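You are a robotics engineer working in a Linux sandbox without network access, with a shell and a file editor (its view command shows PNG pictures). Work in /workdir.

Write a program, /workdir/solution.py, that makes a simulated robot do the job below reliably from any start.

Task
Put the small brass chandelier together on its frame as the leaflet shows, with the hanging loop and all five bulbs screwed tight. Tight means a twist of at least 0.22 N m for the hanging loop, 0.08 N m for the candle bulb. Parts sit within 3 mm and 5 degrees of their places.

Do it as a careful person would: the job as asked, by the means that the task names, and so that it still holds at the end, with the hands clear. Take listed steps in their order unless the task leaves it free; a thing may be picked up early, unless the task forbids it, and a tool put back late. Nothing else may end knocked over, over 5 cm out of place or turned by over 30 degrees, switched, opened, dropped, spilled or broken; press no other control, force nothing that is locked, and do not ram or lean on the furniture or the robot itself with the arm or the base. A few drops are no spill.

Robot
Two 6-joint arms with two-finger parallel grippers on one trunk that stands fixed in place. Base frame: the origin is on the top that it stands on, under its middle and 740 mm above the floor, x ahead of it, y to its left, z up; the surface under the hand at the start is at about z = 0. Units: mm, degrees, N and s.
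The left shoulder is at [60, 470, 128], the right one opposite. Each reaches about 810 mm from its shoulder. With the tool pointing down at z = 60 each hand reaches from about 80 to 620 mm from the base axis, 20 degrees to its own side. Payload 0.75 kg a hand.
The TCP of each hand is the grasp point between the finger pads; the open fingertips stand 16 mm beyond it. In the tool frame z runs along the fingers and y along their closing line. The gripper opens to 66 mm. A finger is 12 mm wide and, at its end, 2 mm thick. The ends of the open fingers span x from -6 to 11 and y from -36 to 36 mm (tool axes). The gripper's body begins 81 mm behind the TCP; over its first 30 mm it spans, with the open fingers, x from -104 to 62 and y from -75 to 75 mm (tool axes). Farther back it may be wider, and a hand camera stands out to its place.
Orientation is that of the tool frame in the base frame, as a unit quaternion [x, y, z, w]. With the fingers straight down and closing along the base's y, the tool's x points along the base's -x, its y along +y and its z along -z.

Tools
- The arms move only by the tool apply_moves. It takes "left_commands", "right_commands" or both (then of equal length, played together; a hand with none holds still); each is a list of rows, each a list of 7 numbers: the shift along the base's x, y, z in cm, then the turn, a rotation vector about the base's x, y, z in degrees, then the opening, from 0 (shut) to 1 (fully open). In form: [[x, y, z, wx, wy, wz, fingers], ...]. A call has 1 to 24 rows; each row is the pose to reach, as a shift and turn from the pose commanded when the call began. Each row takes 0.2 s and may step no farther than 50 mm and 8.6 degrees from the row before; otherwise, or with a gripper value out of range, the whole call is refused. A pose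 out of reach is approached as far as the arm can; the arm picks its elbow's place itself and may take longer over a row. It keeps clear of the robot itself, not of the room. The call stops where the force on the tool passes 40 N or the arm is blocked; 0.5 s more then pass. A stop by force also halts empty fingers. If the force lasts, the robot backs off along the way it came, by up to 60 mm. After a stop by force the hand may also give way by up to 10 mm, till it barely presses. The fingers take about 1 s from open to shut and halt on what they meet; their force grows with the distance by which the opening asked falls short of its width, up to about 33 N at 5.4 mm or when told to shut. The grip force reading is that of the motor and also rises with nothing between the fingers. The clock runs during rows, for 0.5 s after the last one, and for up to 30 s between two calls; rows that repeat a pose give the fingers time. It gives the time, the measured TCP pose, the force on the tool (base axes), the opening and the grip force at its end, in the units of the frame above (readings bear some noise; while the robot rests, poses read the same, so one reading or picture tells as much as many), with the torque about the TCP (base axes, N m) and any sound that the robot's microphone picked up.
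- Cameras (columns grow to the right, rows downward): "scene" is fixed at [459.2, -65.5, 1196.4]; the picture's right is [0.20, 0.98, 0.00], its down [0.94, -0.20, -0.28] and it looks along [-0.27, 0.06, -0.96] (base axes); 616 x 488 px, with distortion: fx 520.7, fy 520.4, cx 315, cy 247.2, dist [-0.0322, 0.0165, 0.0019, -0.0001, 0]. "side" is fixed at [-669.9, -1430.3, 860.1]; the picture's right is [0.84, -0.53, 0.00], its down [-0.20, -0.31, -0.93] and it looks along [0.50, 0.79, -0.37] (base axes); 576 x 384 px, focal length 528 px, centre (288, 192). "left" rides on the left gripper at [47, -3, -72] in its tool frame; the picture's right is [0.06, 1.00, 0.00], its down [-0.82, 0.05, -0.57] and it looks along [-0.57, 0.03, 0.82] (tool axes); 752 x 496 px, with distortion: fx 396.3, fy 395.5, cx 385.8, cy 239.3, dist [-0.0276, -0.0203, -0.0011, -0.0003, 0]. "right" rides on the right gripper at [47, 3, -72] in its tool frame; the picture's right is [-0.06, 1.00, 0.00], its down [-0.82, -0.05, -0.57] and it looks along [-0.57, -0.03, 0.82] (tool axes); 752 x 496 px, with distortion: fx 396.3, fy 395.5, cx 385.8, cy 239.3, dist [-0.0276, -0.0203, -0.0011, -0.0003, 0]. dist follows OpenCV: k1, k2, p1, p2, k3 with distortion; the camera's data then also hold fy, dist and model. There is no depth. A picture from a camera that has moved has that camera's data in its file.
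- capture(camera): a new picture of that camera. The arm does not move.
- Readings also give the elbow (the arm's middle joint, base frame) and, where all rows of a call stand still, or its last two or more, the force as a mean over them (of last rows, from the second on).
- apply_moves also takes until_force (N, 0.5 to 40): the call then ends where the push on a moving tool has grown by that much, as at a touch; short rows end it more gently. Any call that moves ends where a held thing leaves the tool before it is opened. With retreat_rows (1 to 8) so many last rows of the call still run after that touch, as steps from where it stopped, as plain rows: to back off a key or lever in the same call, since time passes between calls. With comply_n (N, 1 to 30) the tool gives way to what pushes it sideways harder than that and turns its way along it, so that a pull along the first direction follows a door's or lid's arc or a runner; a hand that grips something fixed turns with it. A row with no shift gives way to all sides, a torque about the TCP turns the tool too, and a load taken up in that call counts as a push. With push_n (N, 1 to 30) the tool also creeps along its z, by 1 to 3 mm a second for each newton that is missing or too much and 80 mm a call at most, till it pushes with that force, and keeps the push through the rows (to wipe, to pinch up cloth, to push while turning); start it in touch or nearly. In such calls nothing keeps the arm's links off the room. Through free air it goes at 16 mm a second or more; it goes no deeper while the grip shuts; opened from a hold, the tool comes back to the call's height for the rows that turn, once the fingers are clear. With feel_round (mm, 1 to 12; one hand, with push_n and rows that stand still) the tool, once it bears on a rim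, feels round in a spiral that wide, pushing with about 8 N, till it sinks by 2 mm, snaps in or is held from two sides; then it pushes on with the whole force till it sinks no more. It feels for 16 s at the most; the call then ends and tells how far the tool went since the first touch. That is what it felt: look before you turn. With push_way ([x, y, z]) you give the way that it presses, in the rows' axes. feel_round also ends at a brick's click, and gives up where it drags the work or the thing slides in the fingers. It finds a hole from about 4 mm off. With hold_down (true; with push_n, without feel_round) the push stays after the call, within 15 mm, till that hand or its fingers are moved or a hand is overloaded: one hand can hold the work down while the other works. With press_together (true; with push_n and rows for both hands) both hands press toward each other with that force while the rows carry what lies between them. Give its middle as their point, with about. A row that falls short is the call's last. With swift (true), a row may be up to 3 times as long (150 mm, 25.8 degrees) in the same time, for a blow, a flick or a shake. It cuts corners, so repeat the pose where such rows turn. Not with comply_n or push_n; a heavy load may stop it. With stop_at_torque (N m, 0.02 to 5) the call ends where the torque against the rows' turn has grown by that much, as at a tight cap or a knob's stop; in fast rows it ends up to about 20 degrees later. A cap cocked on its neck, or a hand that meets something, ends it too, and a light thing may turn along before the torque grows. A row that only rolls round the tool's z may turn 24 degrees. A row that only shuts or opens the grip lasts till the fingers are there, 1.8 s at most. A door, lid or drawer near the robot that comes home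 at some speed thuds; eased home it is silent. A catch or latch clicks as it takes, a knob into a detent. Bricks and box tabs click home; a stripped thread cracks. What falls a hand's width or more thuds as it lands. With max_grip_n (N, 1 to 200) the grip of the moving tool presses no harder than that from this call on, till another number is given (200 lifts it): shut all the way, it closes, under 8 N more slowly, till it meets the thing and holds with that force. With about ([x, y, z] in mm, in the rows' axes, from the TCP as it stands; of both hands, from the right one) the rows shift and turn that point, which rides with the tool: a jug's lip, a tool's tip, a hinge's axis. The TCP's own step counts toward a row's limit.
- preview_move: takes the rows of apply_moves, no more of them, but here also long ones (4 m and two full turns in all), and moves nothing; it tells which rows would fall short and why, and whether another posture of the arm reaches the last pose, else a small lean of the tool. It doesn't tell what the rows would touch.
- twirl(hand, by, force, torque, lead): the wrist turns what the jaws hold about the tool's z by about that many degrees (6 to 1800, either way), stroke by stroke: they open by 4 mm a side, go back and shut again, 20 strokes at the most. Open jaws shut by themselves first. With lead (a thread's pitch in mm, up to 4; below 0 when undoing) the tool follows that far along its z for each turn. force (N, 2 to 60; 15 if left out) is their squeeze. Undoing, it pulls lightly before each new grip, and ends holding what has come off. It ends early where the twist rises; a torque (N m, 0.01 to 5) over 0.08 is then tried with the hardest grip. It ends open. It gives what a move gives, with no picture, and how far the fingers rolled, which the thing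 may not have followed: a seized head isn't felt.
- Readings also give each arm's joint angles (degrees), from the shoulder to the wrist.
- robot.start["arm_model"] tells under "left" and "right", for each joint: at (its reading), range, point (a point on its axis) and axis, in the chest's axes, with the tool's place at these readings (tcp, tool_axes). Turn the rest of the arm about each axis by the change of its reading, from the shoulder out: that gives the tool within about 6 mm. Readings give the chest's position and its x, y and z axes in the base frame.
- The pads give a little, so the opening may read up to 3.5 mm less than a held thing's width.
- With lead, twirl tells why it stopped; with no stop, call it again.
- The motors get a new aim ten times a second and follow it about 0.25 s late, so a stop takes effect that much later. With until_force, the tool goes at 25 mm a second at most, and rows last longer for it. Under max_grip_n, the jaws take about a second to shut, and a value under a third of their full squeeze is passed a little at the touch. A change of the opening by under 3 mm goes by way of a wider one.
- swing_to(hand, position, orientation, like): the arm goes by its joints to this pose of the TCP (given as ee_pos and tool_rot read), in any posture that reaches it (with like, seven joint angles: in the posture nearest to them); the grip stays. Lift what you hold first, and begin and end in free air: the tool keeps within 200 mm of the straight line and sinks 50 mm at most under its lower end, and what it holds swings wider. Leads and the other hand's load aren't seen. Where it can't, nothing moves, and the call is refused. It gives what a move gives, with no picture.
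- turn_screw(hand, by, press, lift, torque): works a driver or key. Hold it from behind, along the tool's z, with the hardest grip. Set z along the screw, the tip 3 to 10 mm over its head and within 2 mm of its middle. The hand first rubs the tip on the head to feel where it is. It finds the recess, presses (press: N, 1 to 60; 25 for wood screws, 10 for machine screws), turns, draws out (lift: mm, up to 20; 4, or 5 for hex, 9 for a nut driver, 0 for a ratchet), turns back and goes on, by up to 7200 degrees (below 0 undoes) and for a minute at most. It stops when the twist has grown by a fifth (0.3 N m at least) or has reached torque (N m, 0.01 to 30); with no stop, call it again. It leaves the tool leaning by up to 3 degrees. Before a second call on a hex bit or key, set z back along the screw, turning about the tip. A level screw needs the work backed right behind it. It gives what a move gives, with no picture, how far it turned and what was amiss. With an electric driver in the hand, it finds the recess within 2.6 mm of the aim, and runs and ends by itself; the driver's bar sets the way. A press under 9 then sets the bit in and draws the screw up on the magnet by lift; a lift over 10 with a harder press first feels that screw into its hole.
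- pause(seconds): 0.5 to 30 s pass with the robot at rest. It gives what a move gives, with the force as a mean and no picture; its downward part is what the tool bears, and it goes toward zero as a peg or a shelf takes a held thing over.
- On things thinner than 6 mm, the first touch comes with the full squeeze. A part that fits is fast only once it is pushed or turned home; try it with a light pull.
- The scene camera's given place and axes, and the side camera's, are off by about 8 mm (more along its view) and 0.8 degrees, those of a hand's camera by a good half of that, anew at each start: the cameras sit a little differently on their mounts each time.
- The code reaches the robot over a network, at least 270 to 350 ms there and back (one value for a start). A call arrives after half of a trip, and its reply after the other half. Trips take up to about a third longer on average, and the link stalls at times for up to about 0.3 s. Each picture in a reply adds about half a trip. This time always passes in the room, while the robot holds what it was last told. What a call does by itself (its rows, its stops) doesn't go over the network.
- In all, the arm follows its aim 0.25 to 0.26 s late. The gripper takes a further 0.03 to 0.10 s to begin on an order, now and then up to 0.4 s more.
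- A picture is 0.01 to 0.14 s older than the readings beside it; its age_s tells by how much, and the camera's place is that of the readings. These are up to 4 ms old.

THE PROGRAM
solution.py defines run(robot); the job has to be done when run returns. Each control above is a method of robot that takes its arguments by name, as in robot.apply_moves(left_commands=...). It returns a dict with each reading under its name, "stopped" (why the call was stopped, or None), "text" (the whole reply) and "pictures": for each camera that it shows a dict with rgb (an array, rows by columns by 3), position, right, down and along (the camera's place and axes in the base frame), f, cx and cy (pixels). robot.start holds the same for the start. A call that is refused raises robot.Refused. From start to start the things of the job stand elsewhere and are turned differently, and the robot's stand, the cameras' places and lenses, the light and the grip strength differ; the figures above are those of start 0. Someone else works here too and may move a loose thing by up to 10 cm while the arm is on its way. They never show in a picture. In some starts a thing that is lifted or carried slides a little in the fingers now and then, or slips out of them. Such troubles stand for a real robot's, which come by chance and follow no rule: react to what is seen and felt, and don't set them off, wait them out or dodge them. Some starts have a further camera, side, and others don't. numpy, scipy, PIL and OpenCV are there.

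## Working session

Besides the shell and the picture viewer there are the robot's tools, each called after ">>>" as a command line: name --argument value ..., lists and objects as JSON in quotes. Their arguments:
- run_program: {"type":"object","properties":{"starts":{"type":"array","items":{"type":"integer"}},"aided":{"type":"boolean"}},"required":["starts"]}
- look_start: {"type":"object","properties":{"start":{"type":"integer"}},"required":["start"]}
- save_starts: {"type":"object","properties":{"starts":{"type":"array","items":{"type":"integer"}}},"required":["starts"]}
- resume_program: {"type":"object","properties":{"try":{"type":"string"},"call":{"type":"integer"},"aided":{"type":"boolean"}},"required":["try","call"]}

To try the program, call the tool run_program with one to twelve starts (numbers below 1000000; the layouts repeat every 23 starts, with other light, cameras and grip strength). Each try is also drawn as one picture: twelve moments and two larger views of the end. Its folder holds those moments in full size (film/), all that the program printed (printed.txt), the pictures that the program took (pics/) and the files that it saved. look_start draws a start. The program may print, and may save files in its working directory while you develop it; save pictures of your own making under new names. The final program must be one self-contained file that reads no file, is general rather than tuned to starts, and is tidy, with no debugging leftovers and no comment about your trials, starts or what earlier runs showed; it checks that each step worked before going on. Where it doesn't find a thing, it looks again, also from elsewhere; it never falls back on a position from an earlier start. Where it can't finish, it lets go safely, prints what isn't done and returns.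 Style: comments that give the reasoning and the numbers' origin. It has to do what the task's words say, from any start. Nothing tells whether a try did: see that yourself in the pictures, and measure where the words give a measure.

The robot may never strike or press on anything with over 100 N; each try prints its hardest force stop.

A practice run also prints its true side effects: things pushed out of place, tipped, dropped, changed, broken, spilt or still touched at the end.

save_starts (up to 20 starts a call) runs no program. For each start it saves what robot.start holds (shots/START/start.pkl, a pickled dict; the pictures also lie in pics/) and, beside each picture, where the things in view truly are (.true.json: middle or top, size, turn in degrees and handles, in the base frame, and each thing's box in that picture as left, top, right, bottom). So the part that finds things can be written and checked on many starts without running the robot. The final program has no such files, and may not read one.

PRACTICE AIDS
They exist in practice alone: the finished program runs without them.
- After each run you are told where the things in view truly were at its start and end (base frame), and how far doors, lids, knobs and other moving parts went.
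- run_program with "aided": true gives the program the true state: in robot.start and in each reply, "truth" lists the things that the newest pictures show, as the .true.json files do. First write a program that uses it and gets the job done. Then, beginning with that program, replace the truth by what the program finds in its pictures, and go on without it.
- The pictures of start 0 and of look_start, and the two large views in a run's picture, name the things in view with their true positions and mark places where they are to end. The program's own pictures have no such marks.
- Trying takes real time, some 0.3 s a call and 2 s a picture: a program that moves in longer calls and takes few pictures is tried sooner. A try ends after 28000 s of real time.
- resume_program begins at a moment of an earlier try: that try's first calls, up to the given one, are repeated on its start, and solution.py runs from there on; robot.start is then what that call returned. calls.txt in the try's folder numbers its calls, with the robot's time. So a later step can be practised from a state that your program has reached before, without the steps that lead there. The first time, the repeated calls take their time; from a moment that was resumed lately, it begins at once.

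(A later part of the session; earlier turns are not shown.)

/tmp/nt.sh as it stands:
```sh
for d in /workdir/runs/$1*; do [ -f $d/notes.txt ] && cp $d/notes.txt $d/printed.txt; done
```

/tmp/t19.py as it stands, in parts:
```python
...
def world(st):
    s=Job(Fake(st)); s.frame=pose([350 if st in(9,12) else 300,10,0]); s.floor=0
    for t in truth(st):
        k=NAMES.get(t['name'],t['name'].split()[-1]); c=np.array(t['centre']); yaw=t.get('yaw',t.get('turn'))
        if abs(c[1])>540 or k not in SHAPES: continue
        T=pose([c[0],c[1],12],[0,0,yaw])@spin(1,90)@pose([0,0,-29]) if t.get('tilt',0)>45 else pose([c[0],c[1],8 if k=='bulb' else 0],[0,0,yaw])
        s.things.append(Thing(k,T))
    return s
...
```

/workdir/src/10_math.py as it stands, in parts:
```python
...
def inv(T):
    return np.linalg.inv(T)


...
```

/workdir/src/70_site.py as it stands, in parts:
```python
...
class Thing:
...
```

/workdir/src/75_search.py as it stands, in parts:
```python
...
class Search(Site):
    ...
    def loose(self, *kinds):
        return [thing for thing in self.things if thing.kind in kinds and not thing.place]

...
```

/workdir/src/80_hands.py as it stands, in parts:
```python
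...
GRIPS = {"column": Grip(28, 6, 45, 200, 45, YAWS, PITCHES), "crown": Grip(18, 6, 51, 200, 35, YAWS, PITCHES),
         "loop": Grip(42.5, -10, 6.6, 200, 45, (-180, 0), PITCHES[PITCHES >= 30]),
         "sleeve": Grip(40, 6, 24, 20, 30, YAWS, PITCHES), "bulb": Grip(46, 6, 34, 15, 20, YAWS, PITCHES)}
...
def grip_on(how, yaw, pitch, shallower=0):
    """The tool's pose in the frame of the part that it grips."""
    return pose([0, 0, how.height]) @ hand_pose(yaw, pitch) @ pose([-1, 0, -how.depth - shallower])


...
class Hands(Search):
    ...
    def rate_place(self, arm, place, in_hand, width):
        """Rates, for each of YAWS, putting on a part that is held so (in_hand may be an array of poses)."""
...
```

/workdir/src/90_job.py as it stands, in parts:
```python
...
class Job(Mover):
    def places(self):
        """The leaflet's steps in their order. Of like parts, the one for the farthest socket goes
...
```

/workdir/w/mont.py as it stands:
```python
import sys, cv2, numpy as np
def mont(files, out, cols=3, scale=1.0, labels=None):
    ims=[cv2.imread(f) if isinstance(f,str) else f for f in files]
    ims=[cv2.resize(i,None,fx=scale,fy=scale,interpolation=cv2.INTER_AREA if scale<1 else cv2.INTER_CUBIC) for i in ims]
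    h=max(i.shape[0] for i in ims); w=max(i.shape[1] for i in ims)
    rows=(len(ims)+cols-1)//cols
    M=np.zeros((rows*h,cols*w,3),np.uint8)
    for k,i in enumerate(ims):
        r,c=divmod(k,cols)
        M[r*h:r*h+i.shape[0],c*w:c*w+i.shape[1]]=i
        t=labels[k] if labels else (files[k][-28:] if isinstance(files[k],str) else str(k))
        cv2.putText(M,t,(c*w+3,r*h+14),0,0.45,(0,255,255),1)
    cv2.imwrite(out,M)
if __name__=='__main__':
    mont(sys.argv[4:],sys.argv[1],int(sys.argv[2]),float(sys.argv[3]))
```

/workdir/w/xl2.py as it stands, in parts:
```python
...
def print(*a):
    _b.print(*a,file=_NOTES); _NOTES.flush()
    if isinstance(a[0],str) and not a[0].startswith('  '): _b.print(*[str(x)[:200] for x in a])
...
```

```bash
cd /workdir; cp -r src /tmp/src_039; grep -n "GRIP bulb 1" runs/039_start7001/notes.txt | head -3; awk '/GRIP bulb 1/{f=1} f' runs/039_start7001/notes.txt | cut -c1-200 | head -70; cat runs/039_start7001/printed.txt | tail -20; cat /tmp/t19.py; cat w/xl2.py
```

```text
153:325 GRIP bulb 1 right [ 324.3 -288.6    8.1] up 1.0 pitch 55.0 depth 6.0 score 26.39 
160:347 GRIP bulb 1 right [ 324.8 -288.7    8.5] up 1.0 pitch 55.0 depth 6.0 score 26.39 
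167:367 GRIP bulb 1 right [ 250.4 -282.8    8. ] up 1.0 pitch 55.0 depth 6.0 score 26.39 
325 GRIP bulb 1 right [ 324.3 -288.6    8.1] up 1.0 pitch 55.0 depth 6.0 score 26.39 
330  spot [ 0.2 -0.9  0.2  0.  -0.1  0. ] 120 0.94 [k50]
332  spot [ 0.3  0.8  0.2  0.1 -0.4 -0. ] 179 0.82 [k51]
336  shut 32.5 [ 1.7  0.6  0.8  0.  -0.2  0.1] 
338  held [ 0.1 -2.1  0.2 -2.1 -1.3] 159 0.67 est tilt 2.14 [k52]
bulb 1: the right hand can't bring the bulb to its place
344  set down [ 0.9  0.1 -0.7  0.4  0.4 -0.7] [-2.8 -2.3  9.5] 32.5 
347 GRIP bulb 1 right [ 324.8 -288.7    8.5] up 1.0 pitch 55.0 depth 6.0 score 26.39 
350  spot [ 0.3 -0.   0.  -0.1  0.5 -0. ] 106 0.97 [k53]
352  spot [-0.2  0.6  0.1  0.1  0.1  0. ] 180 0.84 [k54]
356  shut 32.7 [ 0.2  1.  -0.2  0.2 -0.1 -0. ] 
358  held [ 0.2 -1.3  0.5 -1.7 -2.7] 157 0.8 est tilt 3.39 [k55]
bulb 1: the right hand can't bring the bulb to its place
364  set down [-0.1  0.4 -0.9  0.4  0.3 -0.4] [-2.2 -1.1  8.5] 32.7 
367 GRIP bulb 1 right [ 250.4 -282.8    8. ] up 1.0 pitch 55.0 depth 6.0 score 26.39 
371  spot [-0.6 -0.9 -0.  -0.  -0.1  0. ] 106 0.82 [k56]
373  spot [ 0.2 -0.3  0.1 -0.1 -0.3 -0. ] 180 0.76 [k57]
376  shut 32.4 [ 0.6  0.2 -0.3  0.1 -0.1 -0.1] 
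378  held [-0.4 -0.4  0.  -0.8 -2.5] 157 0.85 est tilt 3.1 [k58]
bulb 1: the right hand can't bring the bulb to its place
  STOP 383 stopped in row 8 (right hand): the force on the tool changed by as much as was asked; the commanded pose now lies on the row's line, as far along as the tool got
384  set down [ 0.8  0.7 -0.4 -0.3 -0.4  0.2] [-0.1  0.7 -0.1] 32.4 
387 GRIP bulb 1 right [ 250.  -283.9    8. ] up 1.0 pitch 55.0 depth 6.0 score 25.69 
391  spot [ 0.5  1.1  0.2  0.1  0.2 -0. ] 106 0.98 [k59]
393  spot [-0.3  0.9 -0.1  0.4  0.1  0. ] 179 0.8 [k60]
397  shut 32.4 [-0.1  0.8  0.2  0.2  0.   0.1] 
399  held [  0.4  -0.5   7.4   0.4 -12.3] 155 0.88 est tilt 12.66 [k61]
bulb 1: the right hand can't bring the bulb to its place
405  set down [ 0.3  0.4 -0.1  0.5  0.  -0. ] [-1.8 -2.1  9.9] 32.4 
408 GRIP bulb 1 right [ 324.9 -288.1    8.6] up 1.0 pitch 55.0 depth 6.0 score 24.0 
411  spot [-1.   0.7  0.3  0.   0.1 -0. ] 106 0.94 [k62]
413  spot [ 0.1 -0.1 -0.5 -0.   0.1  0. ] 178 0.88 [k63]
416  shut 32.9 [-1.2  1.3 -1.5  0.1  0.2  0.1] 
418  held [-0.4 -1.   0.1 -3.1 -2.9] 154 0.73 est tilt 4.67 [k64]
bulb 1: the right hand can't bring the bulb to its place
  STOP 424 stopped in row 6 (right hand): the force on the tool changed by as much as was asked; the commanded pose now lies on the row's line, as far along as the tool got
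425  set down [-1.8  0.1 12.   0.3  0.7 -0.1] [-0.8 -0.  -0.3] 31.9 
428 GRIP bulb 1 right [ 284.6 -226.2    8. ] up 1.0 pitch 55.0 depth 6.0 score 23.93 
432  spot [-1.3 -1.6  0.1 -0.1 -0.1  0. ] 107 0.92 [k65]
434  spot [ 0.9 -0.  -0.1  0.  -0.3  0. ] 181 0.73 [k66]
439  shut 32.9 [ 0.1  0.7 -0.1  0.4 -0.  -0.4] 
441  held [ 0.2  0.   0.   0.2 -0. ] 158 0.81 est tilt 0.34 [k67]
444  held [-0.   0.1  0.2  0.  -0. ] 157 0.83 est tilt 1.18 [k68]
444  local [0. 0. 0. 0. 0. 0.] 0 0.0 [k69]
445    over [-0.3 -0.6  0.9] tilt [0.7 0.3] F [0.8 1.1 1.5] w 32.9 
446    down [ 0.8  0.1 -5.3] tilt [ 0.  -0.5] F [3.1 2.4 5.2] w 32.9 
448    turned [ 2.7 -0.9 -6. ] tilt [-1.1 -0.7] F [-0.8 -3.1  2.2] w 32.9 
449    pulled [ 2.3 -0.6 -5.5] tilt [ 0.4 -0.8] F [ 3.1  3.  -2.2] w 33.0 
450    pulled [ 2.5 -0.8 -5.4] tilt [ 0.3 -0.8] F [ 5.1  5.6 -3.4] w 33.0 
451    pulled [-2.6 -0.1 -3.7] tilt [ 1.5 -0.1] F [ 0.7  1.5 -1.9] w 32.1 
452    pulled [-1.9 -0.  -3.4] tilt [ 1.1 -0.1] F [ 6.8  9.2 -8.4] w 32.1 
455  stroke 157.5 left -7.5 45 
460  spot [-0.2 -0.1  0.   0.2 -0.2 -0. ] 109 0.93 [k70]
462  spot [ 0.4  0.1 -0.9 -0.1 -0.2 -0. ] 169 0.92 [k71]
466   shut 32.7 [-0.2 -0.2  2.  -0.5 -0.2 -0.3] [ 2. -3. -1.] 
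467   swept -7.5 -150.89 [-0.  -0.2  1.5  0.6  0.2 -0. ] [-5.4  1.5  0.3] [ -3. -43.  12.] 32.6 
473   shut 32.1 [ 0.1 -0.1 -0.1  0.2 -0.3  0.2] [-2. -3. -7.] 
474   swept -7.5 -150.5 [-0.3  0.1 -1.1 -0.7 -1.  -0. ] [-4.1  3.4 -0.2] [  3. -28.  12.] 32.0 
479   shut 32.1 [ 0.1  0.4 -0.3  0.2 -0.1  0.2] [-14.  -5.  -7.] 
480   swept -7.5 -149.78 [-0.2 -0.7 -1.3 -0.3 -0.4 -0. ] [-3.9  3.  -0.2] [  5. -11.   7.] 32.1 
485   shut 32.3 [ 0.7  0.1 -0.2  0.4 -0.   0.8] [ -8. -12. -10.] 
486   swept -7.5 -149.96 [-0.2 -1.  -1.1 -0.2 -0.4 -0. ] [-5.5  2.9 -1.3] [-13. -14.   8.] 32.3 
491   shut 32.7 [ 0.  -0.3 -0.2  0.2 -0.1  0.7] [-2. -5.  0.] 
492   swept -7.5 -150.02 [-0.2 -0.4 -1.3 -0.3 -0.5 -0. ] [-5.8  3.9 -2.3] [ -8. -17.  10.] 32.7 
497   shut 32.3 [-0.3 -0.3  0.1  0.  -0.4  0.3] [-8. -7. -8.] 
498   swept -7.5 -150.1 [ 0.1  0.2 -1.1 -0.2 -1.   0. ] [-5.2  2.9 -1. ] [  1. -29.   6.] 32.0 
503   shut 32.0 [ 0.3  0.   1.6 -0.  -0.2  0.3] [-11.  -6. -10.] 
504   swept -7.5 -150.36 [-0.5 -0.5  0.6 -0.1 -0.7  0. ] [-5.6  3.7 -2.5] [  0. -31.   9.] 32.0 
509   shut 32.1 [ 0.5  0.3  1.2 -0.1 -0.2  0.8] [-18.  -9.  -5.] 
  STOP 510 stopped in row 5 (left hand): the torque grew by the amount asked; the commanded pose is now the measured one
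485   shut 32.3 [ 0.7  0.1 -0.2  0.4 -0.   0.8] [ -8. -12. -10.] 
486   swept -7.5 -149.96 [-0.2 -1.  -1.1 -0.2 -0.4 -0. ] [-5.5  2.9 -1.3] [-13. -14.   8.] 32.3 
491   shut 32.7 [ 0.  -0.3 -0.2  0.2 -0.1  0.7] [-2. -5.  0.] 
492   swept -7.5 -150.02 [-0.2 -0.4 -1.3 -0.3 -0.5 -0. ] [-5.8  3.9 -2.3] [ -8. -17.  10.] 32.7 
497   shut 32.3 [-0.3 -0.3  0.1  0.  -0.4  0.3] [-8. -7. -8.] 
498   swept -7.5 -150.1 [ 0.1  0.2 -1.1 -0.2 -1.   0. ] [-5.2  2.9 -1. ] [  1. -29.   6.] 32.0 
503   shut 32.0 [ 0.3  0.   1.6 -0.  -0.2  0.3] [-11.  -6. -10.] 
504   swept -7.5 -150.36 [-0.5 -0.5  0.6 -0.1 -0.7  0. ] [-5.6  3.7 -2.5] [  0. -31.   9.] 32.0 
509   shut 32.1 [ 0.5  0.3  1.2 -0.1 -0.2  0.8] [-18.  -9.  -5.] 
  STOP 510 stopped in row 5 (left hand): the torque grew by the amount asked; the commanded pose is now the measured one
511   swept -7.5 -36.69 [ 0.5  0.2  0.9 -0.9 -0.1  0. ] [ 1.9 -0.3 -3.5] [-28.  -1. -16.] 32.1 
512    try 3 [13. -7. 53.] 32.3 -1.07 
513    try 6 [ 0.  9. 54.] 32.3 -3.99 
517  spot [-0.6  0.  -0.2 -0.  -0.1 -0. ] 113 0.98 [k72]
517 DONE bulb 1 [ -0.6   0.   -0.2   0.   -0.1 -40.7] 
517 GRIP bulb 2 right [ 324.1 -287.6    8.3] up 1.0 pitch 50.0 depth 6.0 score 33.98 
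522  spot [ 3.6 -1.5  0.7 -0.1 -0.2  0. ] 118 0.25 [k73]
bulb 2: the bulb is not where it was
Stopped: not found: bulb. Not done: bulb 2, bulb 3, bulb 4, bulb 5
cpu 983 calls 610
import sys; sys.path.insert(0,'/workdir/w')
from fake import *
import dev; dev.note=lambda *a,**k: print('  ',*[round(x,2) if isinstance(x,float) else x for x in a]) if V else None
V=int(os.environ.get('V',1))
def world(st):
    s=Job(Fake(st)); s.frame=pose([350 if st in(9,12) else 300,10,0]); s.floor=0
    for t in truth(st):
        k=NAMES.get(t['name'],t['name'].split()[-1]); c=np.array(t['centre']); yaw=t.get('yaw',t.get('turn'))
        if abs(c[1])>540 or k not in SHAPES: continue
        T=pose([c[0],c[1],12],[0,0,yaw])@spin(1,90)@pose([0,0,-29]) if t.get('tilt',0)>45 else pose([c[0],c[1],8 if k=='bulb' else 0],[0,0,yaw])
        s.things.append(Thing(k,T))
    return s
if __name__=='__main__':
  rng=np.random.default_rng(int(os.environ.get('SEED',1)))
  for idx in map(int,sys.argv[2:]):
    for i in range(int(sys.argv[1])):
        st=rng.integers(23); s=world(st); PL=s.places(); pl=PL[idx]
        if s.missing(): continue
        for p in PL[:idx]:
            t=next(t for t in s.things if t.kind==p.kind and not t.place); t.place=p; t.T=p.seat
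        def pick(place,arm,thing,T,how,grip): thing.T=T; s.th=thing
        def pb(arm):
            T=s.th.spare_spot; s.th.T=T
            if s.th.kind=='crown' and 0<T[2,2]<.5: s.th.T=pose([*T[:2,3],0])@max(LYING['crown'],key=lambda U:U[:3,2]@T[:3,2])
        s.pick=pick; s.set_down=pb; s.spot=lambda *a:True
        mine=[t for t in s.things if t.kind==pl.kind and not t.place]; th=mine[0]; T0=th.T
        for t in mine[1:]: s.things.remove(t)
        while 1:
            xy=T0[:2,3]+rng.normal(size=2)*60; L=(STANDING if os.environ.get('ST') else LYING)[pl.kind]; th.T=pose([*xy,0])@L[-1 if os.environ.get('UP') else rng.integers(len(L))]
            if s.room(s.left,th).tree.query(put(th.T,th.shape.skin[::10]))[0].min()>3: break
        print(st,pl.kind,xy.round(),end=' ' if not V else '\n'); t0=time.time()
        try:
            for k in range(4):
                if s.choose_grip(pl): print('   ok',k,round(time.time()-t0)); break
                s.shift_part(pl)
            else: print('   !!!! loops')
        except Trouble as e: print('   !!!!',e)
import pickle,time as _time
np.set_printoptions(precision=1,suppress=True,linewidth=220)
np.set_printoptions(legacy='1.25')
NAMES={'brass column':'column','brass crown':'crown','candle sleeve':'sleeve','candle bulb':'bulb','hanging loop':'loop','leaflet':'leaflet','bulb holder':'holder'}
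LOG=[]; KEPT=[]; SPY=[None]
import builtins as _b; _NOTES=open('notes.txt','w')
def print(*a):
    _b.print(*a,file=_NOTES); _NOTES.flush()
    if isinstance(a[0],str) and not a[0].startswith('  '): _b.print(*[str(x)[:200] for x in a])
def _f(x):
    if isinstance(x,(float,np.floating)): return str(round(float(x),2))
    if isinstance(x,tuple): return '('+' '.join(map(_f,x))+')'
    return str(x)
def note(*a,picture=None,T=None,thing=None):
    s=SPY[0]; txt=' '.join(map(_f,a)); tag=''
    if picture is not None:
        KEPT.append(dict(tag=txt,hand=picture.arm.hand,n=s.n,shot=picture.shot,T=picture.T,given=picture.given,tool=picture.T@inv(picture.arm.lens(picture.arm.error)),width=picture.arm.width,fit=T,kind=thing.kind if thing else 'frame')); tag=f'[k{len(KEPT)-1}]'
    if thing is not None and s.truth:
        c=put(T,thing.shape.middle[None])[0]; L=[t for t in s.truth if NAMES.get(t['name'])==thing.kind]
        if L: t=min(L,key=lambda t:np.linalg.norm(t['centre']-c)); tag+=f" est-truth {c-t['centre']} tilt {t['tilt']}"
    print(s.n,txt,tag)
_develop=Arm.develop
def _dev(self,shot):
    p=_develop(self,shot); p.shot=SPY[0].shots; return p
Arm.develop=_dev
_run=globals().get('run')
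def run(robot):
    t0=_time.process_time()
    try: (globals().get('xrun') or _run)(Spy(robot))
    finally: pickle.dump(LOG,open('log.pkl','wb')); pickle.dump(KEPT,open('kept.pkl','wb')); print('cpu',round(_time.process_time()-t0),'calls',SPY[0].n)
class Spy:
    def __init__(s,robot): s.r=robot; s.start=robot.start; s.Refused=robot.Refused; s.n=0; s.shots=0; s.truth=robot.start.get('truth'); SPY[0]=s
    def __getattr__(s,name):
        def f(**kw):
            s.n+=1; r=getattr(s.r,name)(**kw); s.shots+=name=='capture'
            LOG.append(dict(n=s.n,name=name,kw=kw,r={k:v for k,v in r.items() if k!='pictures'}))
            if name=='capture': s.truth=r.get('truth')
            if r.get('stopped'): print('  STOP',s.n,r['stopped'][:200])
            for l in r['text'].split('\n'):
                if not l.startswith(('time','left_','right_','chest','left joints','right joints','stops so far','stopped')) and name!='capture': print('  TEXT',s.n,l[:200])
            return r
        return f
def resume(sp,cls,fx=300):
    P={h:sp.r.capture(camera=h)['pictures'][h] for h in HANDS}; sp.start=dict(sp.r.pause(seconds=.5),pictures=P)
    s=cls(sp); s.frame=s.first_frame=np.array(STATE.get('frame',pose([fx,10,0]))); s.frame_fixed=True; s.floor=0; sp.n=STATE['n']+3
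    for k,T,H in STATE['things']: t=Thing(k,np.array(T)); t.in_hand=None if H is None else np.array(H); s.things.append(t)
    for i,a in enumerate(s.arms):
        a.error=np.array(STATE['err'][i]); a.view=a.develop(P[a.hand])
        if 'aim' in STATE:
            a.aim=np.array(STATE['aim'][i]); a.opening=STATE['opening'][i]; a.held=None if STATE['held'][i] is None else s.things[STATE['held'][i]]
    s.margin=lambda a:20
    s.sight_frame=lambda p:True
    return s
def dump(s,name):
    pickle.dump(dict(frame=s.frame.tolist(),err=[a.error.tolist() for a in s.arms],things=[(t.kind,t.T.tolist(),None if t.in_hand is None else t.in_hand.tolist()) for t in s.things],n=s.robot.n,
      aim=[a.aim.tolist() for a in s.arms],opening=[a.opening for a in s.arms],held=[s.things.index(a.held) if a.held else None for a in s.arms]),open(name+'.pkl','wb')); print('MARK',name,s.robot.n)
def truth_of(s,arm,kind,near):
    arm.picture(); L=[t for t in s.robot.truth or [] if NAMES.get(t['name'])==kind]
    if L: t=min(L,key=lambda t:np.linalg.norm(t['centre']-near)); print('   truth',{k:v for k,v in t.items() if k not in('box','name','size')})
def park(s,a):
    sg=1 if a.hand=='left' else -1
    s.travel(a,a.joints_for(pose([200,sg*330,330])@hand_pose(-sg*45,25)))
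```

```bash
cd /workdir; for r in runs/03[3469]_start*; do f=$r/notes.txt; [ -f $f ] || f=$r/printed.txt; echo $r $(grep "GRIP bulb" $f | awk '{printf "%s:%s/%s ", $(NF-14), $(NF-4), $NF}' | cut -c1-200); done | head -50; grep "GRIP bulb" runs/039_start7007/notes.txt
```

```text
runs/033_start14 bulb:50.0/36.41 bulb:45.0/38.77 bulb:20.0/43.0 bulb:20.0/43.0 bulb:20.0/43.0
runs/033_start16 1:50.0/35.25 2:50.0/37.88 3:20.0/43.0 bulb:20.0/43.0 5:20.0/43.0
runs/033_start17 bulb:40.0/37.67 bulb:45.0/38.42 bulb:20.0/43.0 bulb:20.0/43.0 bulb:20.0/43.0
runs/033_start18 bulb:50.0/35.4 bulb:45.0/37.91 bulb:20.0/43.0 bulb:20.0/43.0 bulb:20.0/43.0
runs/033_start8 bulb:35.0/40.36 bulb:45.0/37.52 bulb:20.0/43.0 bulb:20.0/43.0 bulb:20.0/43.0
runs/034_start111
runs/034_start135 bulb:50.0/36.44 bulb:45.0/38.78 bulb:20.0/43.0 bulb:20.0/43.0 bulb:20.0/43.0
runs/034_start159 1:50.0/35.99 2:45.0/38.45 bulb:20.0/43.0 bulb:20.0/43.0 5:20.0/43.0
runs/034_start183 bulb:35.0/40.18 bulb:45.0/39.03 bulb:20.0/43.0 bulb:20.0/43.0 bulb:15.0/41.37
runs/034_start2001 1:50.0/35.03 2:45.0/37.64 3:20.0/43.0 4:20.0/43.0 5:20.0/43.0
runs/034_start3015
runs/034_start4027
runs/034_start5039
runs/036_start111 1:50.0/35.25 2:45.0/37.81 2:45.0/37.81 bulb:20.0/43.0 4:20.0/43.0 5:20.0/43.0
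runs/036_start3015 1:20.0/42.67 bulb:30.0/41.35 bulb:20.0/43.0 bulb:20.0/43.0 bulb:20.0/43.0
runs/036_start7001
runs/036_start7004 bulb:55.0/28.36 bulb:50.0/36.14 bulb:25.0/42.25 4:20.0/43.0 5:20.0/43.0
runs/036_start7007
runs/036_start7016 1:50.0/35.74 2:45.0/38.64 bulb:20.0/43.0 bulb:15.0/41.36 5:35.0/40.75
runs/036_start7019 bulb:50.0/36.13 bulb:45.0/38.71 3:20.0/43.0 4:20.0/43.0 5:20.0/43.0
runs/036_start7022 bulb:50.0/36.08 bulb:45.0/38.55 3:20.0/43.0 bulb:20.0/43.0 bulb:20.0/43.0
runs/039_start10005 bulb:50.0/35.24 bulb:45.0/37.8 bulb:20.0/43.0 bulb:20.0/43.0 bulb:20.0/43.0
runs/039_start10006 1:50.0/35.77 bulb:45.0/38.66 3:20.0/43.0 4:15.0/41.15 bulb:30.0/40.77
runs/039_start10014 1:60.0/19.33 2:50.0/36.36 3:25.0/41.5 4:20.0/43.0 5:20.0/43.0
runs/039_start10027 1:35.0/40.17 2:45.0/39.14 3:20.0/43.0 4:20.0/43.0 5:15.0/41.31
runs/039_start7001 bulb:55.0/26.39 bulb:55.0/26.39 1:55.0/26.39 1:55.0/25.69 bulb:55.0/24.0 1:55.0/23.93 bulb:50.0/33.98
runs/039_start7007 1:30.0/40.84 2:30.0/40.45 3:20.0/43.0 bulb:20.0/43.0 5:20.0/43.0
359 GRIP bulb 1 left [  61.4 -173.4    8. ] up 1.0 pitch 30.0 depth 6.0 score 40.84 
430 GRIP bulb 2 left [ 135.2 -174.6    8. ] up 1.0 pitch 30.0 depth 6.0 score 40.45 
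505 GRIP bulb 3 right [ 163.6 -234.2    8. ] up 1.0 pitch 20.0 depth 6.0 score 43.0 
585 GRIP bulb 4 right [ 118.1 -292.4    7.9] up 1.0 pitch 20.0 depth 6.0 score 43.0 
652 GRIP bulb 5 right [  88.9 -232.5    8. ] up 1.0 pitch 20.0 depth 6.0 score 43.0 
```

```bash
cd /workdir; cat w/rp.py; cat w/fake.py; ls /tmp/ds_*; sh /tmp/nt.sh 039; export OMP_NUM_THREADS=1; timeout 500 python3 w/rp.py 039_start7001 80 2>&1 | tail -30
```

```text
# replays a run offline with its own solution.py and pickles the job's state at each call of the named methods
import sys,pickle,glob,json,cv2,numpy as np,os
class End(BaseException): pass
class Replay:
    class Refused(Exception): pass
    def __init__(s,run):
        s.d=f'/workdir/runs/{run}'; s.L=pickle.load(open(s.d+'/log.pkl','rb')); s.i=0
        st=int(run.split('start')[1]); fs=sorted(glob.glob(s.d+'/pics/*.png'),key=lambda f:int(os.path.basename(f).split('_')[0]))
        s.fs=[f for f in fs if not os.path.basename(f).startswith('000_')]
        s.start=pickle.load(open(f'/workdir/shots/{st}/start.pkl','rb'))
    def __getattr__(s,name):
        def f(**kw):
            if s.i>=len(s.L): raise End
            e=s.L[s.i]; s.i+=1; assert e['name']==name,(s.i,e['name'],name); r=dict(e['r'])
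            if name=='capture':
                f=s.fs.pop(0); d=json.load(open(f[:-4]+'.json')); d['rgb']=cv2.imread(f)[...,::-1].copy(); d['file']=f; r['pictures']={kw['camera']:d}
            return r
        return f
if __name__=='__main__':
    run=sys.argv[1]; stop=int(sys.argv[2]); G={'__name__':'sol'}; exec(open(f'/workdir/runs/{run}/solution.py').read(),G)
    os.chdir('/tmp'); R=Replay(run); D=[]
    P=G['Picture']; init=P.__init__
    def i2(s,shot): init(s,shot); s.file=shot.get('file')
    P.__init__=i2
    def snap(job,pictures,tag):
        D.append(dict(tag=tag,n=R.i,frame=job.frame,err=[a.error for a in job.arms],things=[(t.kind,t.T,bool(t.place)) for t in job.things],truth=job.robot.truth,
            pics=[dict(file=p.file,T=p.T,robot=p.robot,free=p.free.astype(bool),hand=p.arm.hand if p.arm else None) for p in pictures]))
        pickle.dump(D,open(f'/tmp/ds_{run}.pkl','wb'))
        if len(D)>=stop: raise End
    S=G['Search']; idf=S.identify; lk=G['likely']
    def identify(job,pictures,points): snap(job,pictures,'identify'); idf(job,pictures,points)
    S.identify=identify
    def likely(pictures,shape,*a):
        if shape is G['SHAPES']['leaflet']: f=sys._getframe(1).f_locals; snap(f['self'],f['pictures'],'leaflet')
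        return lk(pictures,shape,*a)
    G['likely']=likely
    try: G['_run'](G['Spy'](R))
    except End: pass
# kinematic stand-in for the robot, to catch plain bugs offline
from dev import *
class Fake:
    class Refused(Exception): pass
    def __init__(s,start):
        s.start=pickle.load(open(f'/workdir/shots/{start}/start.pkl','rb')); s.r={k:v for k,v in s.start.items() if k!='pictures'}
        s.T={h:read_pose(h,s.r) for h in HANDS}; s.mount={h:inv(s.T[h])@camera_pose(s.start['pictures'][h]) for h in HANDS}; s.n=0; s.rows=0; s.q={h:inverse(h,s.T[h]) for h in HANDS}; s.r['text']='time'
    def apply_moves(s,**kw):
        s.n+=1; s.r=dict(s.r)
        for h in HANDS:
            if h+'_commands' in kw:
                rows=np.array(kw[h+'_commands']); assert 1<=len(rows)<=24; s.rows+=len(rows)
                P=[s.T[h]]+[moved(s.T[h],r[:6]*[10,10,10,1,1,1]) for r in rows]
                for a,b in zip(P,P[1:]):
                    d=between(a,b); assert np.linalg.norm(d[:3])<50 and np.linalg.norm(d[3:])<8.6,d
                for U in P: a=inverse(h,U); s.q[h]=np.clip(s.q[h],a-PLAY*1.1,a+PLAY*1.1)
                s.T[h]=P[-1]; T=forward(h,s.q[h]); q=s.q[h]*([-1,1,1,-1,1,-1] if h=='left' else 1)
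                s.r[h+'_ee_pos']=T[:3,3]; s.r[h+'_tool_rot']=Rotation.from_matrix(T[:3,:3]).as_quat(); s.r[h+'_joint angles']=np.insert(q,2,0); s.r[h+'_grip_width']=rows[-1,6]*66
        return s.r
    def pause(s,seconds): return s.r
    def capture(s,camera):
        p=dict(s.start['pictures'][camera])
        if camera in HANDS:
            C=forward(camera,s.q[camera])@s.mount[camera]; p.update(position=C[:3,3],right=C[:3,0],down=C[:3,1],along=C[:3,2])
        return dict(pictures={camera:p},text='')
/tmp/ds_029_start1.pkl
/tmp/ds_029_start15.pkl
/tmp/ds_029_start2.pkl
/tmp/ds_029_start7.pkl
/tmp/ds_031_start12.pkl
/tmp/ds_031_start15.pkl
/tmp/ds_031_start3.pkl
/tmp/ds_031_start4.pkl
/tmp/ds_032_start10.pkl
/tmp/ds_032_start11.pkl
/tmp/ds_032_start13.pkl
/tmp/ds_032_start5.pkl
/tmp/ds_032_start6.pkl
/tmp/ds_033_start14.pkl
/tmp/ds_033_start16.pkl
/tmp/ds_033_start17.pkl
/tmp/ds_033_start18.pkl
/tmp/ds_033_start8.pkl
/tmp/ds_034_start111.pkl
/tmp/ds_036_start7007.pkl
```

```bash
cd /workdir; export OMP_NUM_THREADS=1; cat > /tmp/t50.py <<'E'
import sys; sys.path.insert(0,'/tmp')
import os; os.environ['V']='0'
from t19 import *
np.set_printoptions(precision=0,suppress=True,linewidth=200)
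for st in (9,12,0):
    s=world(st); PL=s.places()
    if st==9: pass
    for p in PL[:8]:
        t=next((t for t in s.things if t.kind==p.kind and not t.place),None)
        if t is None: t=Thing(p.kind,p.seat); s.things.append(t)
        t.place=p; t.T=p.seat
    print('layout',st,[t.T[:2,3] for t in s.loose('bulb')][:1])
    how=GRIPS['bulb']; P=np.arange(0,81,2.5); print('          ',P)
    for pl in PL[8:]:
      for arm in s.arms:
        print(pl.name,pl.seat[:2,3],arm.hand,s.rate_place(arm,pl,inv(grip_on(how,0,P)),how.width).max(1).clip(-1))
E
python3 /tmp/t50.py
```

```text
layout 9 [array([ 313., -173.])]
           [ 0.  2.  5.  8. 10. 12. 15. 18. 20. 22. 25. 28. 30. 32. 35. 38. 40. 42. 45. 48. 50. 52. 55. 58. 60. 62. 65. 68. 70. 72. 75. 78. 80.]
bulb 1 [470.  97.] left [-1. -1. -1. -1. -1. -1. 17. 19. 21. 22. 22. 22. 22. 22. 22. 22. 22. 21. 20. 19. 18. 17. 16. 16. 17. 17. 17. 17. 18. 18. 18. 19. 19.]
bulb 1 [470.  97.] right [-1. -1. -1. -1. -1. -1. -1. -1. -1. -1. -1. -1. -1. -1. -1. -1. -1. -1. -1. -1. -1. 11. 11. -1. -1. -1. -1. -1. -1. -1. -1. -1. -1.]
bulb 2 [304. 151.] left [21. 22. 22. 22. 22. 22. 22. 22. 22. 22. 22. 22. 22. 22. 22. 22. 22. 22. 22. 21. 21. 21. 21. 21. 21. 21. 21. 20. 20. 20. 21. 21. 21.]
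bulb 2 [304. 151.] right [-1. -1. -1. -1. -1. -1. -1. -1. -1. -1. -1. -1. -1. -1. -1. -1. -1. 15. 17. 19. 20. 19. 16. 16. 10. -1. -1. -1. -1. -1. -1. -1. -1.]
bulb 3 [470. -77.] left [-1. -1. -1. -1. -1. -1. -1. -1. -1. -1. -1. -1. -1. -1. -1. -1. -1. -1. -1. -1. 16. 15. 13.  8. -1. -1. -1. -1. -1. -1. -1. -1. -1.]
bulb 3 [470. -77.] right [-1. -1. -1. -1. -1. -1. -1. 16. 19. 21. 22. 22. 22. 22. 22. 22. 22. 21. 20. 19. 18. 17. 13.  9. -1. -1. -1. -1. -1. -1. -1. -1. -1.]
bulb 4 [202.  10.] left [18. 19. 20. 22. 22. 22. 22. 22. 22. 22. 22. 22. 22. 22. 22. 22. 22. 21. 20. 19. 16. 14. 11. -1. -1. -1. -1. -1. -1. -1. -1. -1. -1.]
bulb 4 [202.  10.] right [-1. 17. 19. 21. 22. 22. 22. 22. 22. 22. 22. 22. 22. 22. 22. 22. 22. 21. 21. 20. 17. 14. 12. 11. 10. 10. 10. 10. 10. 10. -1. -1. -1.]
bulb 5 [ 304. -131.] left [-1. -1. -1. -1. -1. -1. -1. -1. -1. -1. -1. -1. -1. -1. -1. 15. 18. 20. 21. 20. 19. 18. 14. 10. -1. -1. -1. -1. -1. -1. -1. -1. -1.]
bulb 5 [ 304. -131.] right [20. 21. 22. 22. 22. 22. 22. 22. 22. 22. 22. 22. 22. 22. 22. 22. 22. 22. 22. 21. 21. 21. 20. 20. 20. 21. 21. 21. 20. 20. 21. 21. 21.]
layout 12 [array([ 299., -314.])]
           [ 0.  2.  5.  8. 10. 12. 15. 18. 20. 22. 25. 28. 30. 32. 35. 38. 40. 42. 45. 48. 50. 52. 55. 58. 60. 62. 65. 68. 70. 72. 75. 78. 80.]
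bulb 1 [470.  97.] left [-1. -1. -1. -1. -1. -1. 17. 19. 21. 22. 22. 22. 22. 22. 22. 22. 22. 21. 20. 19. 18. 17. 16. 16. 17. 17. 17. 17. 18. 18. 18. 19. 19.]
bulb 1 [470.  97.] right [-1. -1. -1. -1. -1. -1. -1. -1. -1. -1. -1. -1. -1. -1. -1. -1. -1. -1. -1. -1. -1. 11. 11. -1. -1. -1. -1. -1. -1. -1. -1. -1. -1.]
bulb 2 [304. 151.] left [21. 22. 22. 22. 22. 22. 22. 22. 22. 22. 22. 22. 22. 22. 22. 22. 22. 22. 22. 21. 21. 21. 21. 21. 21. 21. 21. 20. 20. 20. 21. 21. 21.]
bulb 2 [304. 151.] right [-1. -1. -1. -1. -1. -1. -1. -1. -1. -1. -1. -1. -1. -1. -1. -1. -1. 15. 17. 19. 20. 19. 16. 16. 10. -1. -1. -1. -1. -1. -1. -1. -1.]
bulb 3 [470. -77.] left [-1. -1. -1. -1. -1. -1. -1. -1. -1. -1. -1. -1. -1. -1. -1. -1. -1. -1. -1. -1. 16. 15. 13.  8. -1. -1. -1. -1. -1. -1. -1. -1. -1.]
bulb 3 [470. -77.] right [-1. -1. -1. -1. -1. -1. -1. 16. 19. 21. 22. 22. 22. 22. 22. 22. 22. 21. 20. 19. 18. 17. 17. 17. 17. 17. 17. 17. 17. 18. 18. 17. 18.]
bulb 4 [202.  10.] left [18. 19. 20. 22. 22. 22. 22. 22. 22. 22. 22. 22. 22. 22. 22. 22. 22. 21. 20. 19. 16. 14. 11. -1. -1. -1. -1. -1. -1. -1. -1. -1. -1.]
bulb 4 [202.  10.] right [-1. 17. 19. 21. 22. 22. 22. 22. 22. 22. 22. 22. 22. 22. 22. 22. 22. 21. 21. 20. 17. 14. 12. 11. 10. 10. 10. 10. 10. 10. -1. -1. -1.]
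bulb 5 [ 304. -131.] left [-1. -1. -1. -1. -1. -1. -1. -1. -1. -1. -1. -1. -1. -1. -1. 15. 18. 20. 21. 20. 19. 18. 14. 10. -1. -1. -1. -1. -1. -1. -1. -1. -1.]
bulb 5 [ 304. -131.] right [20. 21. 22. 22. 22. 22. 22. 22. 22. 22. 22. 22. 22. 22. 22. 22. 22. 22. 22. 21. 21. 21. 20. 20. 20. 21. 21. 21. 20. 20. 21. 21. 21.]
layout 0 [array([ 291., -203.])]
           [ 0.  2.  5.  8. 10. 12. 15. 18. 20. 22. 25. 28. 30. 32. 35. 38. 40. 42. 45. 48. 50. 52. 55. 58. 60. 62. 65. 68. 70. 72. 75. 78. 80.]
bulb 1 [420.  97.] left [-1. -1. 15. 18. 20. 22. 22. 22. 22. 22. 22. 22. 22. 22. 22. 22. 22. 21. 21. 20. 20. 19. 19. 19. 19. 19. 19. 19. 19. 19. 19. 19. 19.]
bulb 1 [420.  97.] right [-1. -1. -1. -1. -1. -1. -1. -1. -1. -1. -1. -1. -1. -1. -1. -1. -1. -1. 15. 17. 18. 15. 12. -1. -1. -1. -1. -1. -1. -1. -1. -1. -1.]
bulb 2 [254. 151.] left [21. 22. 22. 22. 22. 22. 22. 22. 22. 22. 22. 22. 22. 22. 22. 22. 22. 22. 22. 21. 21. 21. 21. 21. 21. 21. 21. 21. 20. 20. 20. 20. 20.]
bulb 2 [254. 151.] right [-1. -1. -1. -1. -1. -1. -1. -1. -1. -1. -1. -1. -1. -1. -1. 14. 17. 19. 21. 21. 20. 18. 16. 13. -1. -1. -1. -1. -1. -1. -1. -1. -1.]
bulb 3 [420. -77.] left [-1. -1. -1. -1. -1. -1. -1. -1. -1. -1. -1. -1. -1. -1. -1. -1. 16. 18. 20. 21. 20. 17. 13.  7. -1. -1. -1. -1. -1. -1. -1. -1. -1.]
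bulb 3 [420. -77.] right [-1. -1. -1. -1. 18. 20. 21. 22. 22. 22. 22. 22. 22. 22. 22. 22. 22. 21. 20. 20. 20. 19. 19. 18. 18. 18. 18. 18. 19. 17. 18. 19. 16.]
bulb 4 [152.  10.] left [18. 20. 21. 22. 22. 22. 22. 22. 22. 22. 22. 22. 22. 22. 22. 22. 21. 21. 20. 19. 16. 13. 10. -1. -1. -1. -1. -1. -1. -1. -1. -1. -1.]
bulb 4 [152.  10.] right [17. 18. 20. 21. 22. 22. 22. 22. 22. 22. 22. 22. 22. 22. 22. 22. 22. 21. 21. 19. 18. 14. 11.  9.  8.  7.  8.  8.  8.  9. -1. -1. -1.]
bulb 5 [ 254. -131.] left [-1. -1. -1. -1. -1. -1. -1. -1. -1. -1. -1. -1. -1. -1. 17. 19. 21. 22. 22. 20. 19. 18. 13.  9. -1. -1. -1. -1. -1. -1. -1. -1. -1.]
bulb 5 [ 254. -131.] right [21. 22. 22. 22. 22. 22. 22. 22. 22. 22. 22. 22. 22. 22. 22. 22. 22. 22. 22. 22. 22. 21. 21. 21. 21. 21. 20. 20. 20. 21. 21. 21. 20.]
```

```bash
cd /workdir; export OMP_NUM_THREADS=1; cat w/dev.py; cat > /tmp/t50.py <<'E'
import sys; sys.path.insert(0,'/tmp')
import os; os.environ['V']='0'
from t19 import *
np.set_printoptions(precision=0,suppress=True,linewidth=200)
for st in (9,):
    s=world(st); PL=s.places()
    for p in PL[:8]:
        t=next((t for t in s.things if t.kind==p.kind and not t.place),None)
        if t is None: t=Thing(p.kind,p.seat); s.things.append(t)
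        t.place=p; t.T=p.seat
    how=GRIPS['bulb']; P=np.arange(30,81,2.5); print('          ',P)
    for turn in (60,45,30,20,0):
      dev.FIRST_TURN=turn
      for pl in PL[8:10]:
        arm=s.right
        print(turn,pl.name,pl.seat[:2,3],arm.hand,s.rate_place(arm,pl,inv(grip_on(how,0,P)),how.width).max(1).clip(-1))
E
python3 /tmp/t50.py; grep -h -A1 "  turned" runs/039_start*/notes.txt | head -40 | cut -c1-120
```

```text
import pickle,sys,json,glob,os,time; sys.path.insert(0,'/workdir/w')
from mont import mont
for _f in sorted(glob.glob('/workdir/src/[0-9]*.py')): exec(compile(open(_f).read(),_f,'exec'))
np.set_printoptions(precision=2,suppress=True,linewidth=220)
def shot(f):
    d=json.load(open(f+'.json')); d['rgb']=cv2.imread(f+'.png')[...,::-1].copy(); return d
def draw(pic,rgb,items,s=1,gamma=.7,others=()):
    im=(255*(rgb[...,::-1]/255)**gamma).astype(np.uint8); im[pic.free<.5]=(im[pic.free<.5]*[1,.8,.8]+[50,0,0]).clip(0,255)
    im=cv2.resize(im,None,fx=s,fy=s,interpolation=cv2.INTER_CUBIC)
    for shape,T in items:
        X,t=pic.outline(shape,T,others,4)
        if not len(X): continue
        u,n=pic.crossing(X,t); k=(abs(u-300).max(1)<500); u=u[k]; n=n[k]
        if not len(u): continue
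        d,st=pic.edges(u,n,3)
        for p,dd,ss in zip(u,d,st): cv2.circle(im,tuple(np.round(((p+.5)*s-.5)*16).astype(int)),14,(0,255,0) if abs(dd)<1.2 and ss>3 else (0,0,255),-1,cv2.LINE_AA,4)
    return im
def truth(start):
    T={}
    for f in glob.glob(f'/workdir/shots/{start%23}/pics/*.true.json'):
        for x in json.load(open(f))['things']: T[(x['name'],tuple(x['centre']))]=x
    return list(T.values())
NAMES={'brass column':'column','brass crown':'crown','candle sleeve':'sleeve','candle bulb':'bulb','hanging loop':'loop'}
def note(*a,**k): pass
           [30. 32. 35. 38. 40. 42. 45. 48. 50. 52. 55. 58. 60. 62. 65. 68. 70. 72. 75. 78. 80.]
60 bulb 1 [470.  97.] right [-1. -1. -1. -1. -1. -1. -1. -1. -1. 11. 11. -1. -1. -1. -1. -1. -1. -1. -1. -1. -1.]
60 bulb 2 [304. 151.] right [-1. -1. -1. -1. -1. 15. 17. 19. 20. 19. 16. 16. 10. -1. -1. -1. -1. -1. -1. -1. -1.]
45 bulb 1 [470.  97.] right [-1. -1. -1. -1. -1. -1. -1. -1. 12. 14. 10. -1. -1. -1. -1. -1. -1. -1. -1. -1. -1.]
45 bulb 2 [304. 151.] right [-1. -1. -1. -1. 16. 18. 20. 21. 20. 19. 17. 14. 12. -1. -1. -1. -1. 14. 12. 10.  9.]
30 bulb 1 [470.  97.] right [-1. -1. -1. -1. -1. -1. -1.  6. 13. 15. 11.  7. -1. -1. -1. -1. -1. -1. -1. -1. -1.]
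30 bulb 2 [304. 151.] right [-1. -1. -1. -1. 17. 19. 21. 22. 20. 19. 19. 18. 17. 18. 18. 18. 18. 18. 18. 18. 17.]
20 bulb 1 [470.  97.] right [-1. -1. -1. -1. -1. -1. -1. 12. 14. 16. 11.  7. -1. -1. -1. -1. -1. -1. -1. -1. -1.]
20 bulb 2 [304. 151.] right [-1. -1. -1. 15. 18. 20. 21. 22. 21. 20. 21. 20. 19. 20. 20. 20. 20. 20. 20. 20. 20.]
0 bulb 1 [470.  97.] right [-1. -1. -1. -1. -1. -1. -1. 16. 19. 20. 16. 15. 17. 18. 19. 21. 21. 21. 21. 20. 19.]
0 bulb 2 [304. 151.] right [-1. -1. -1. 15. 18. 20. 21. 22. 22. 22. 22. 22. 22. 22. 22. 22. 22. 22. 22. 22. 22.]
129    turned [-0.1 -0.3 -2.3] tilt [-1.5  0.4] F [ 0.3 -1.8  8.6] w 5.8 
130    pulled [-0.2  0.6 -2. ] tilt [-1.6 -1.2] F [ 1.8 -5.3 -1.7] w 5.8 
--
370    turned [ 1.7 -0.  -6.3] tilt [-0.8 -0.5] F [-0.4 -2.2  0.8] w 32.7 
371    pulled [ 0.7 -0.4 -6.1] tilt [ 0.5 -0.1] F [ 2.8 -0.4 -7.7] w 32.7 
--
464    turned [ 0.5 -1.4 -6.9] tilt [-0.7  0.6] F [ 1.3  0.1 -3.1] w 32.6 
465    pulled [-0.3 -0.4 -6.8] tilt [ 0.2 -0.8] F [  2.2   0.6 -11.4] w 32.7 
--
533    turned [ 0.   0.4 -6.7] tilt [ 0.1 -0.2] F [-6.9 -7.4  4.8] w 32.9 
534    pulled [ 0.1 -0.5 -6.7] tilt [0.2 0.9] F [-1.3 -3.5 -7.9] w 32.9 
--
619    turned [-0.4 -0.  -6.2] tilt [0.2 0.4] F [-1.  -6.9  3.1] w 32.1 
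620    pulled [-0.1  1.  -6.2] tilt [-0.4 -0.8] F [ -0.1  -5.6 -10.8] w 32.2 
--
693    turned [-0.5  0.7 -6.8] tilt [ 0.6 -0.2] F [-2.  -3.6  2.6] w 32.7 
694    pulled [ 0.9  0.5 -6.3] tilt [-0.9  0.1] F [  2.3  -0.6 -14.8] w 32.7 
--
132    turned [ 0.5  0.4 -3.7] tilt [-1.6 -0.1] F [  8.1 -11.3   7.8] w 5.7 
133    pulled [-1.9  2.9 -2.7] tilt [-0.6 -1.4] F [ 6.2 -5.2 -5.4] w 5.7 
--
376    turned [ 0.6 -0.2 -6.7] tilt [-0.6 -0.5] F [-0.4 -5.7 -4.3] w 31.8 
377    pulled [-0.3 -0.5 -6. ] tilt [0.5 0.1] F [ 2.5  0.  -8.4] w 31.8 
--
459    turned [-0.2 -1.3 -6.7] tilt [-0.4  0.7] F [ 2.   0.9 -5.9] w 32.7 
460    pulled [-1.4 -0.3 -6.3] tilt [ 1.  -0.2] F [  1.1  -2.  -12.6] w 32.7 
--
531    turned [ 0.1  0.2 -6.8] tilt [-0.5 -0.4] F [-2.3 -3.4  0.7] w 32.8 
532    pulled [-0.3 -0.9 -6.4] tilt [-0.1  0.6] F [  0.   -1.4 -12.8] w 32.8 
--
609    turned [ 0.  -0.1 -6.6] tilt [0.2 0.3] F [-0.6 -3.7 -2.7] w 32.1 
610    pulled [ 0.4  1.3 -6. ] tilt [-0.1 -1.3] F [  1.   -0.6 -17. ] w 32.2 
--
673    turned [-0.8  0.1 -7.7] tilt [ 0.7 -0.3] F [-0.3 -2.3  4.9] w 32.3 
674    pulled [ 0.5 -0.9 -7. ] tilt [-0.6  0.4] F [  2.6   0.4 -13.2] w 32.1 
--
127    turned [ 1.6 -0.7 -3.1] tilt [-0.4  0.4] F [-2.4  1.9  0.3] w 5.8 
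128    pulled [ 1.7 -1.1  5.7] tilt [-0.2  0.3] F [-3.   3.2 -1.6] w 5.8 
--
138    turned [ 2.6 -1.4 -3. ] tilt [0.1 0.6] F [ 13.7 -17.6   7.7] w 4.1 
```

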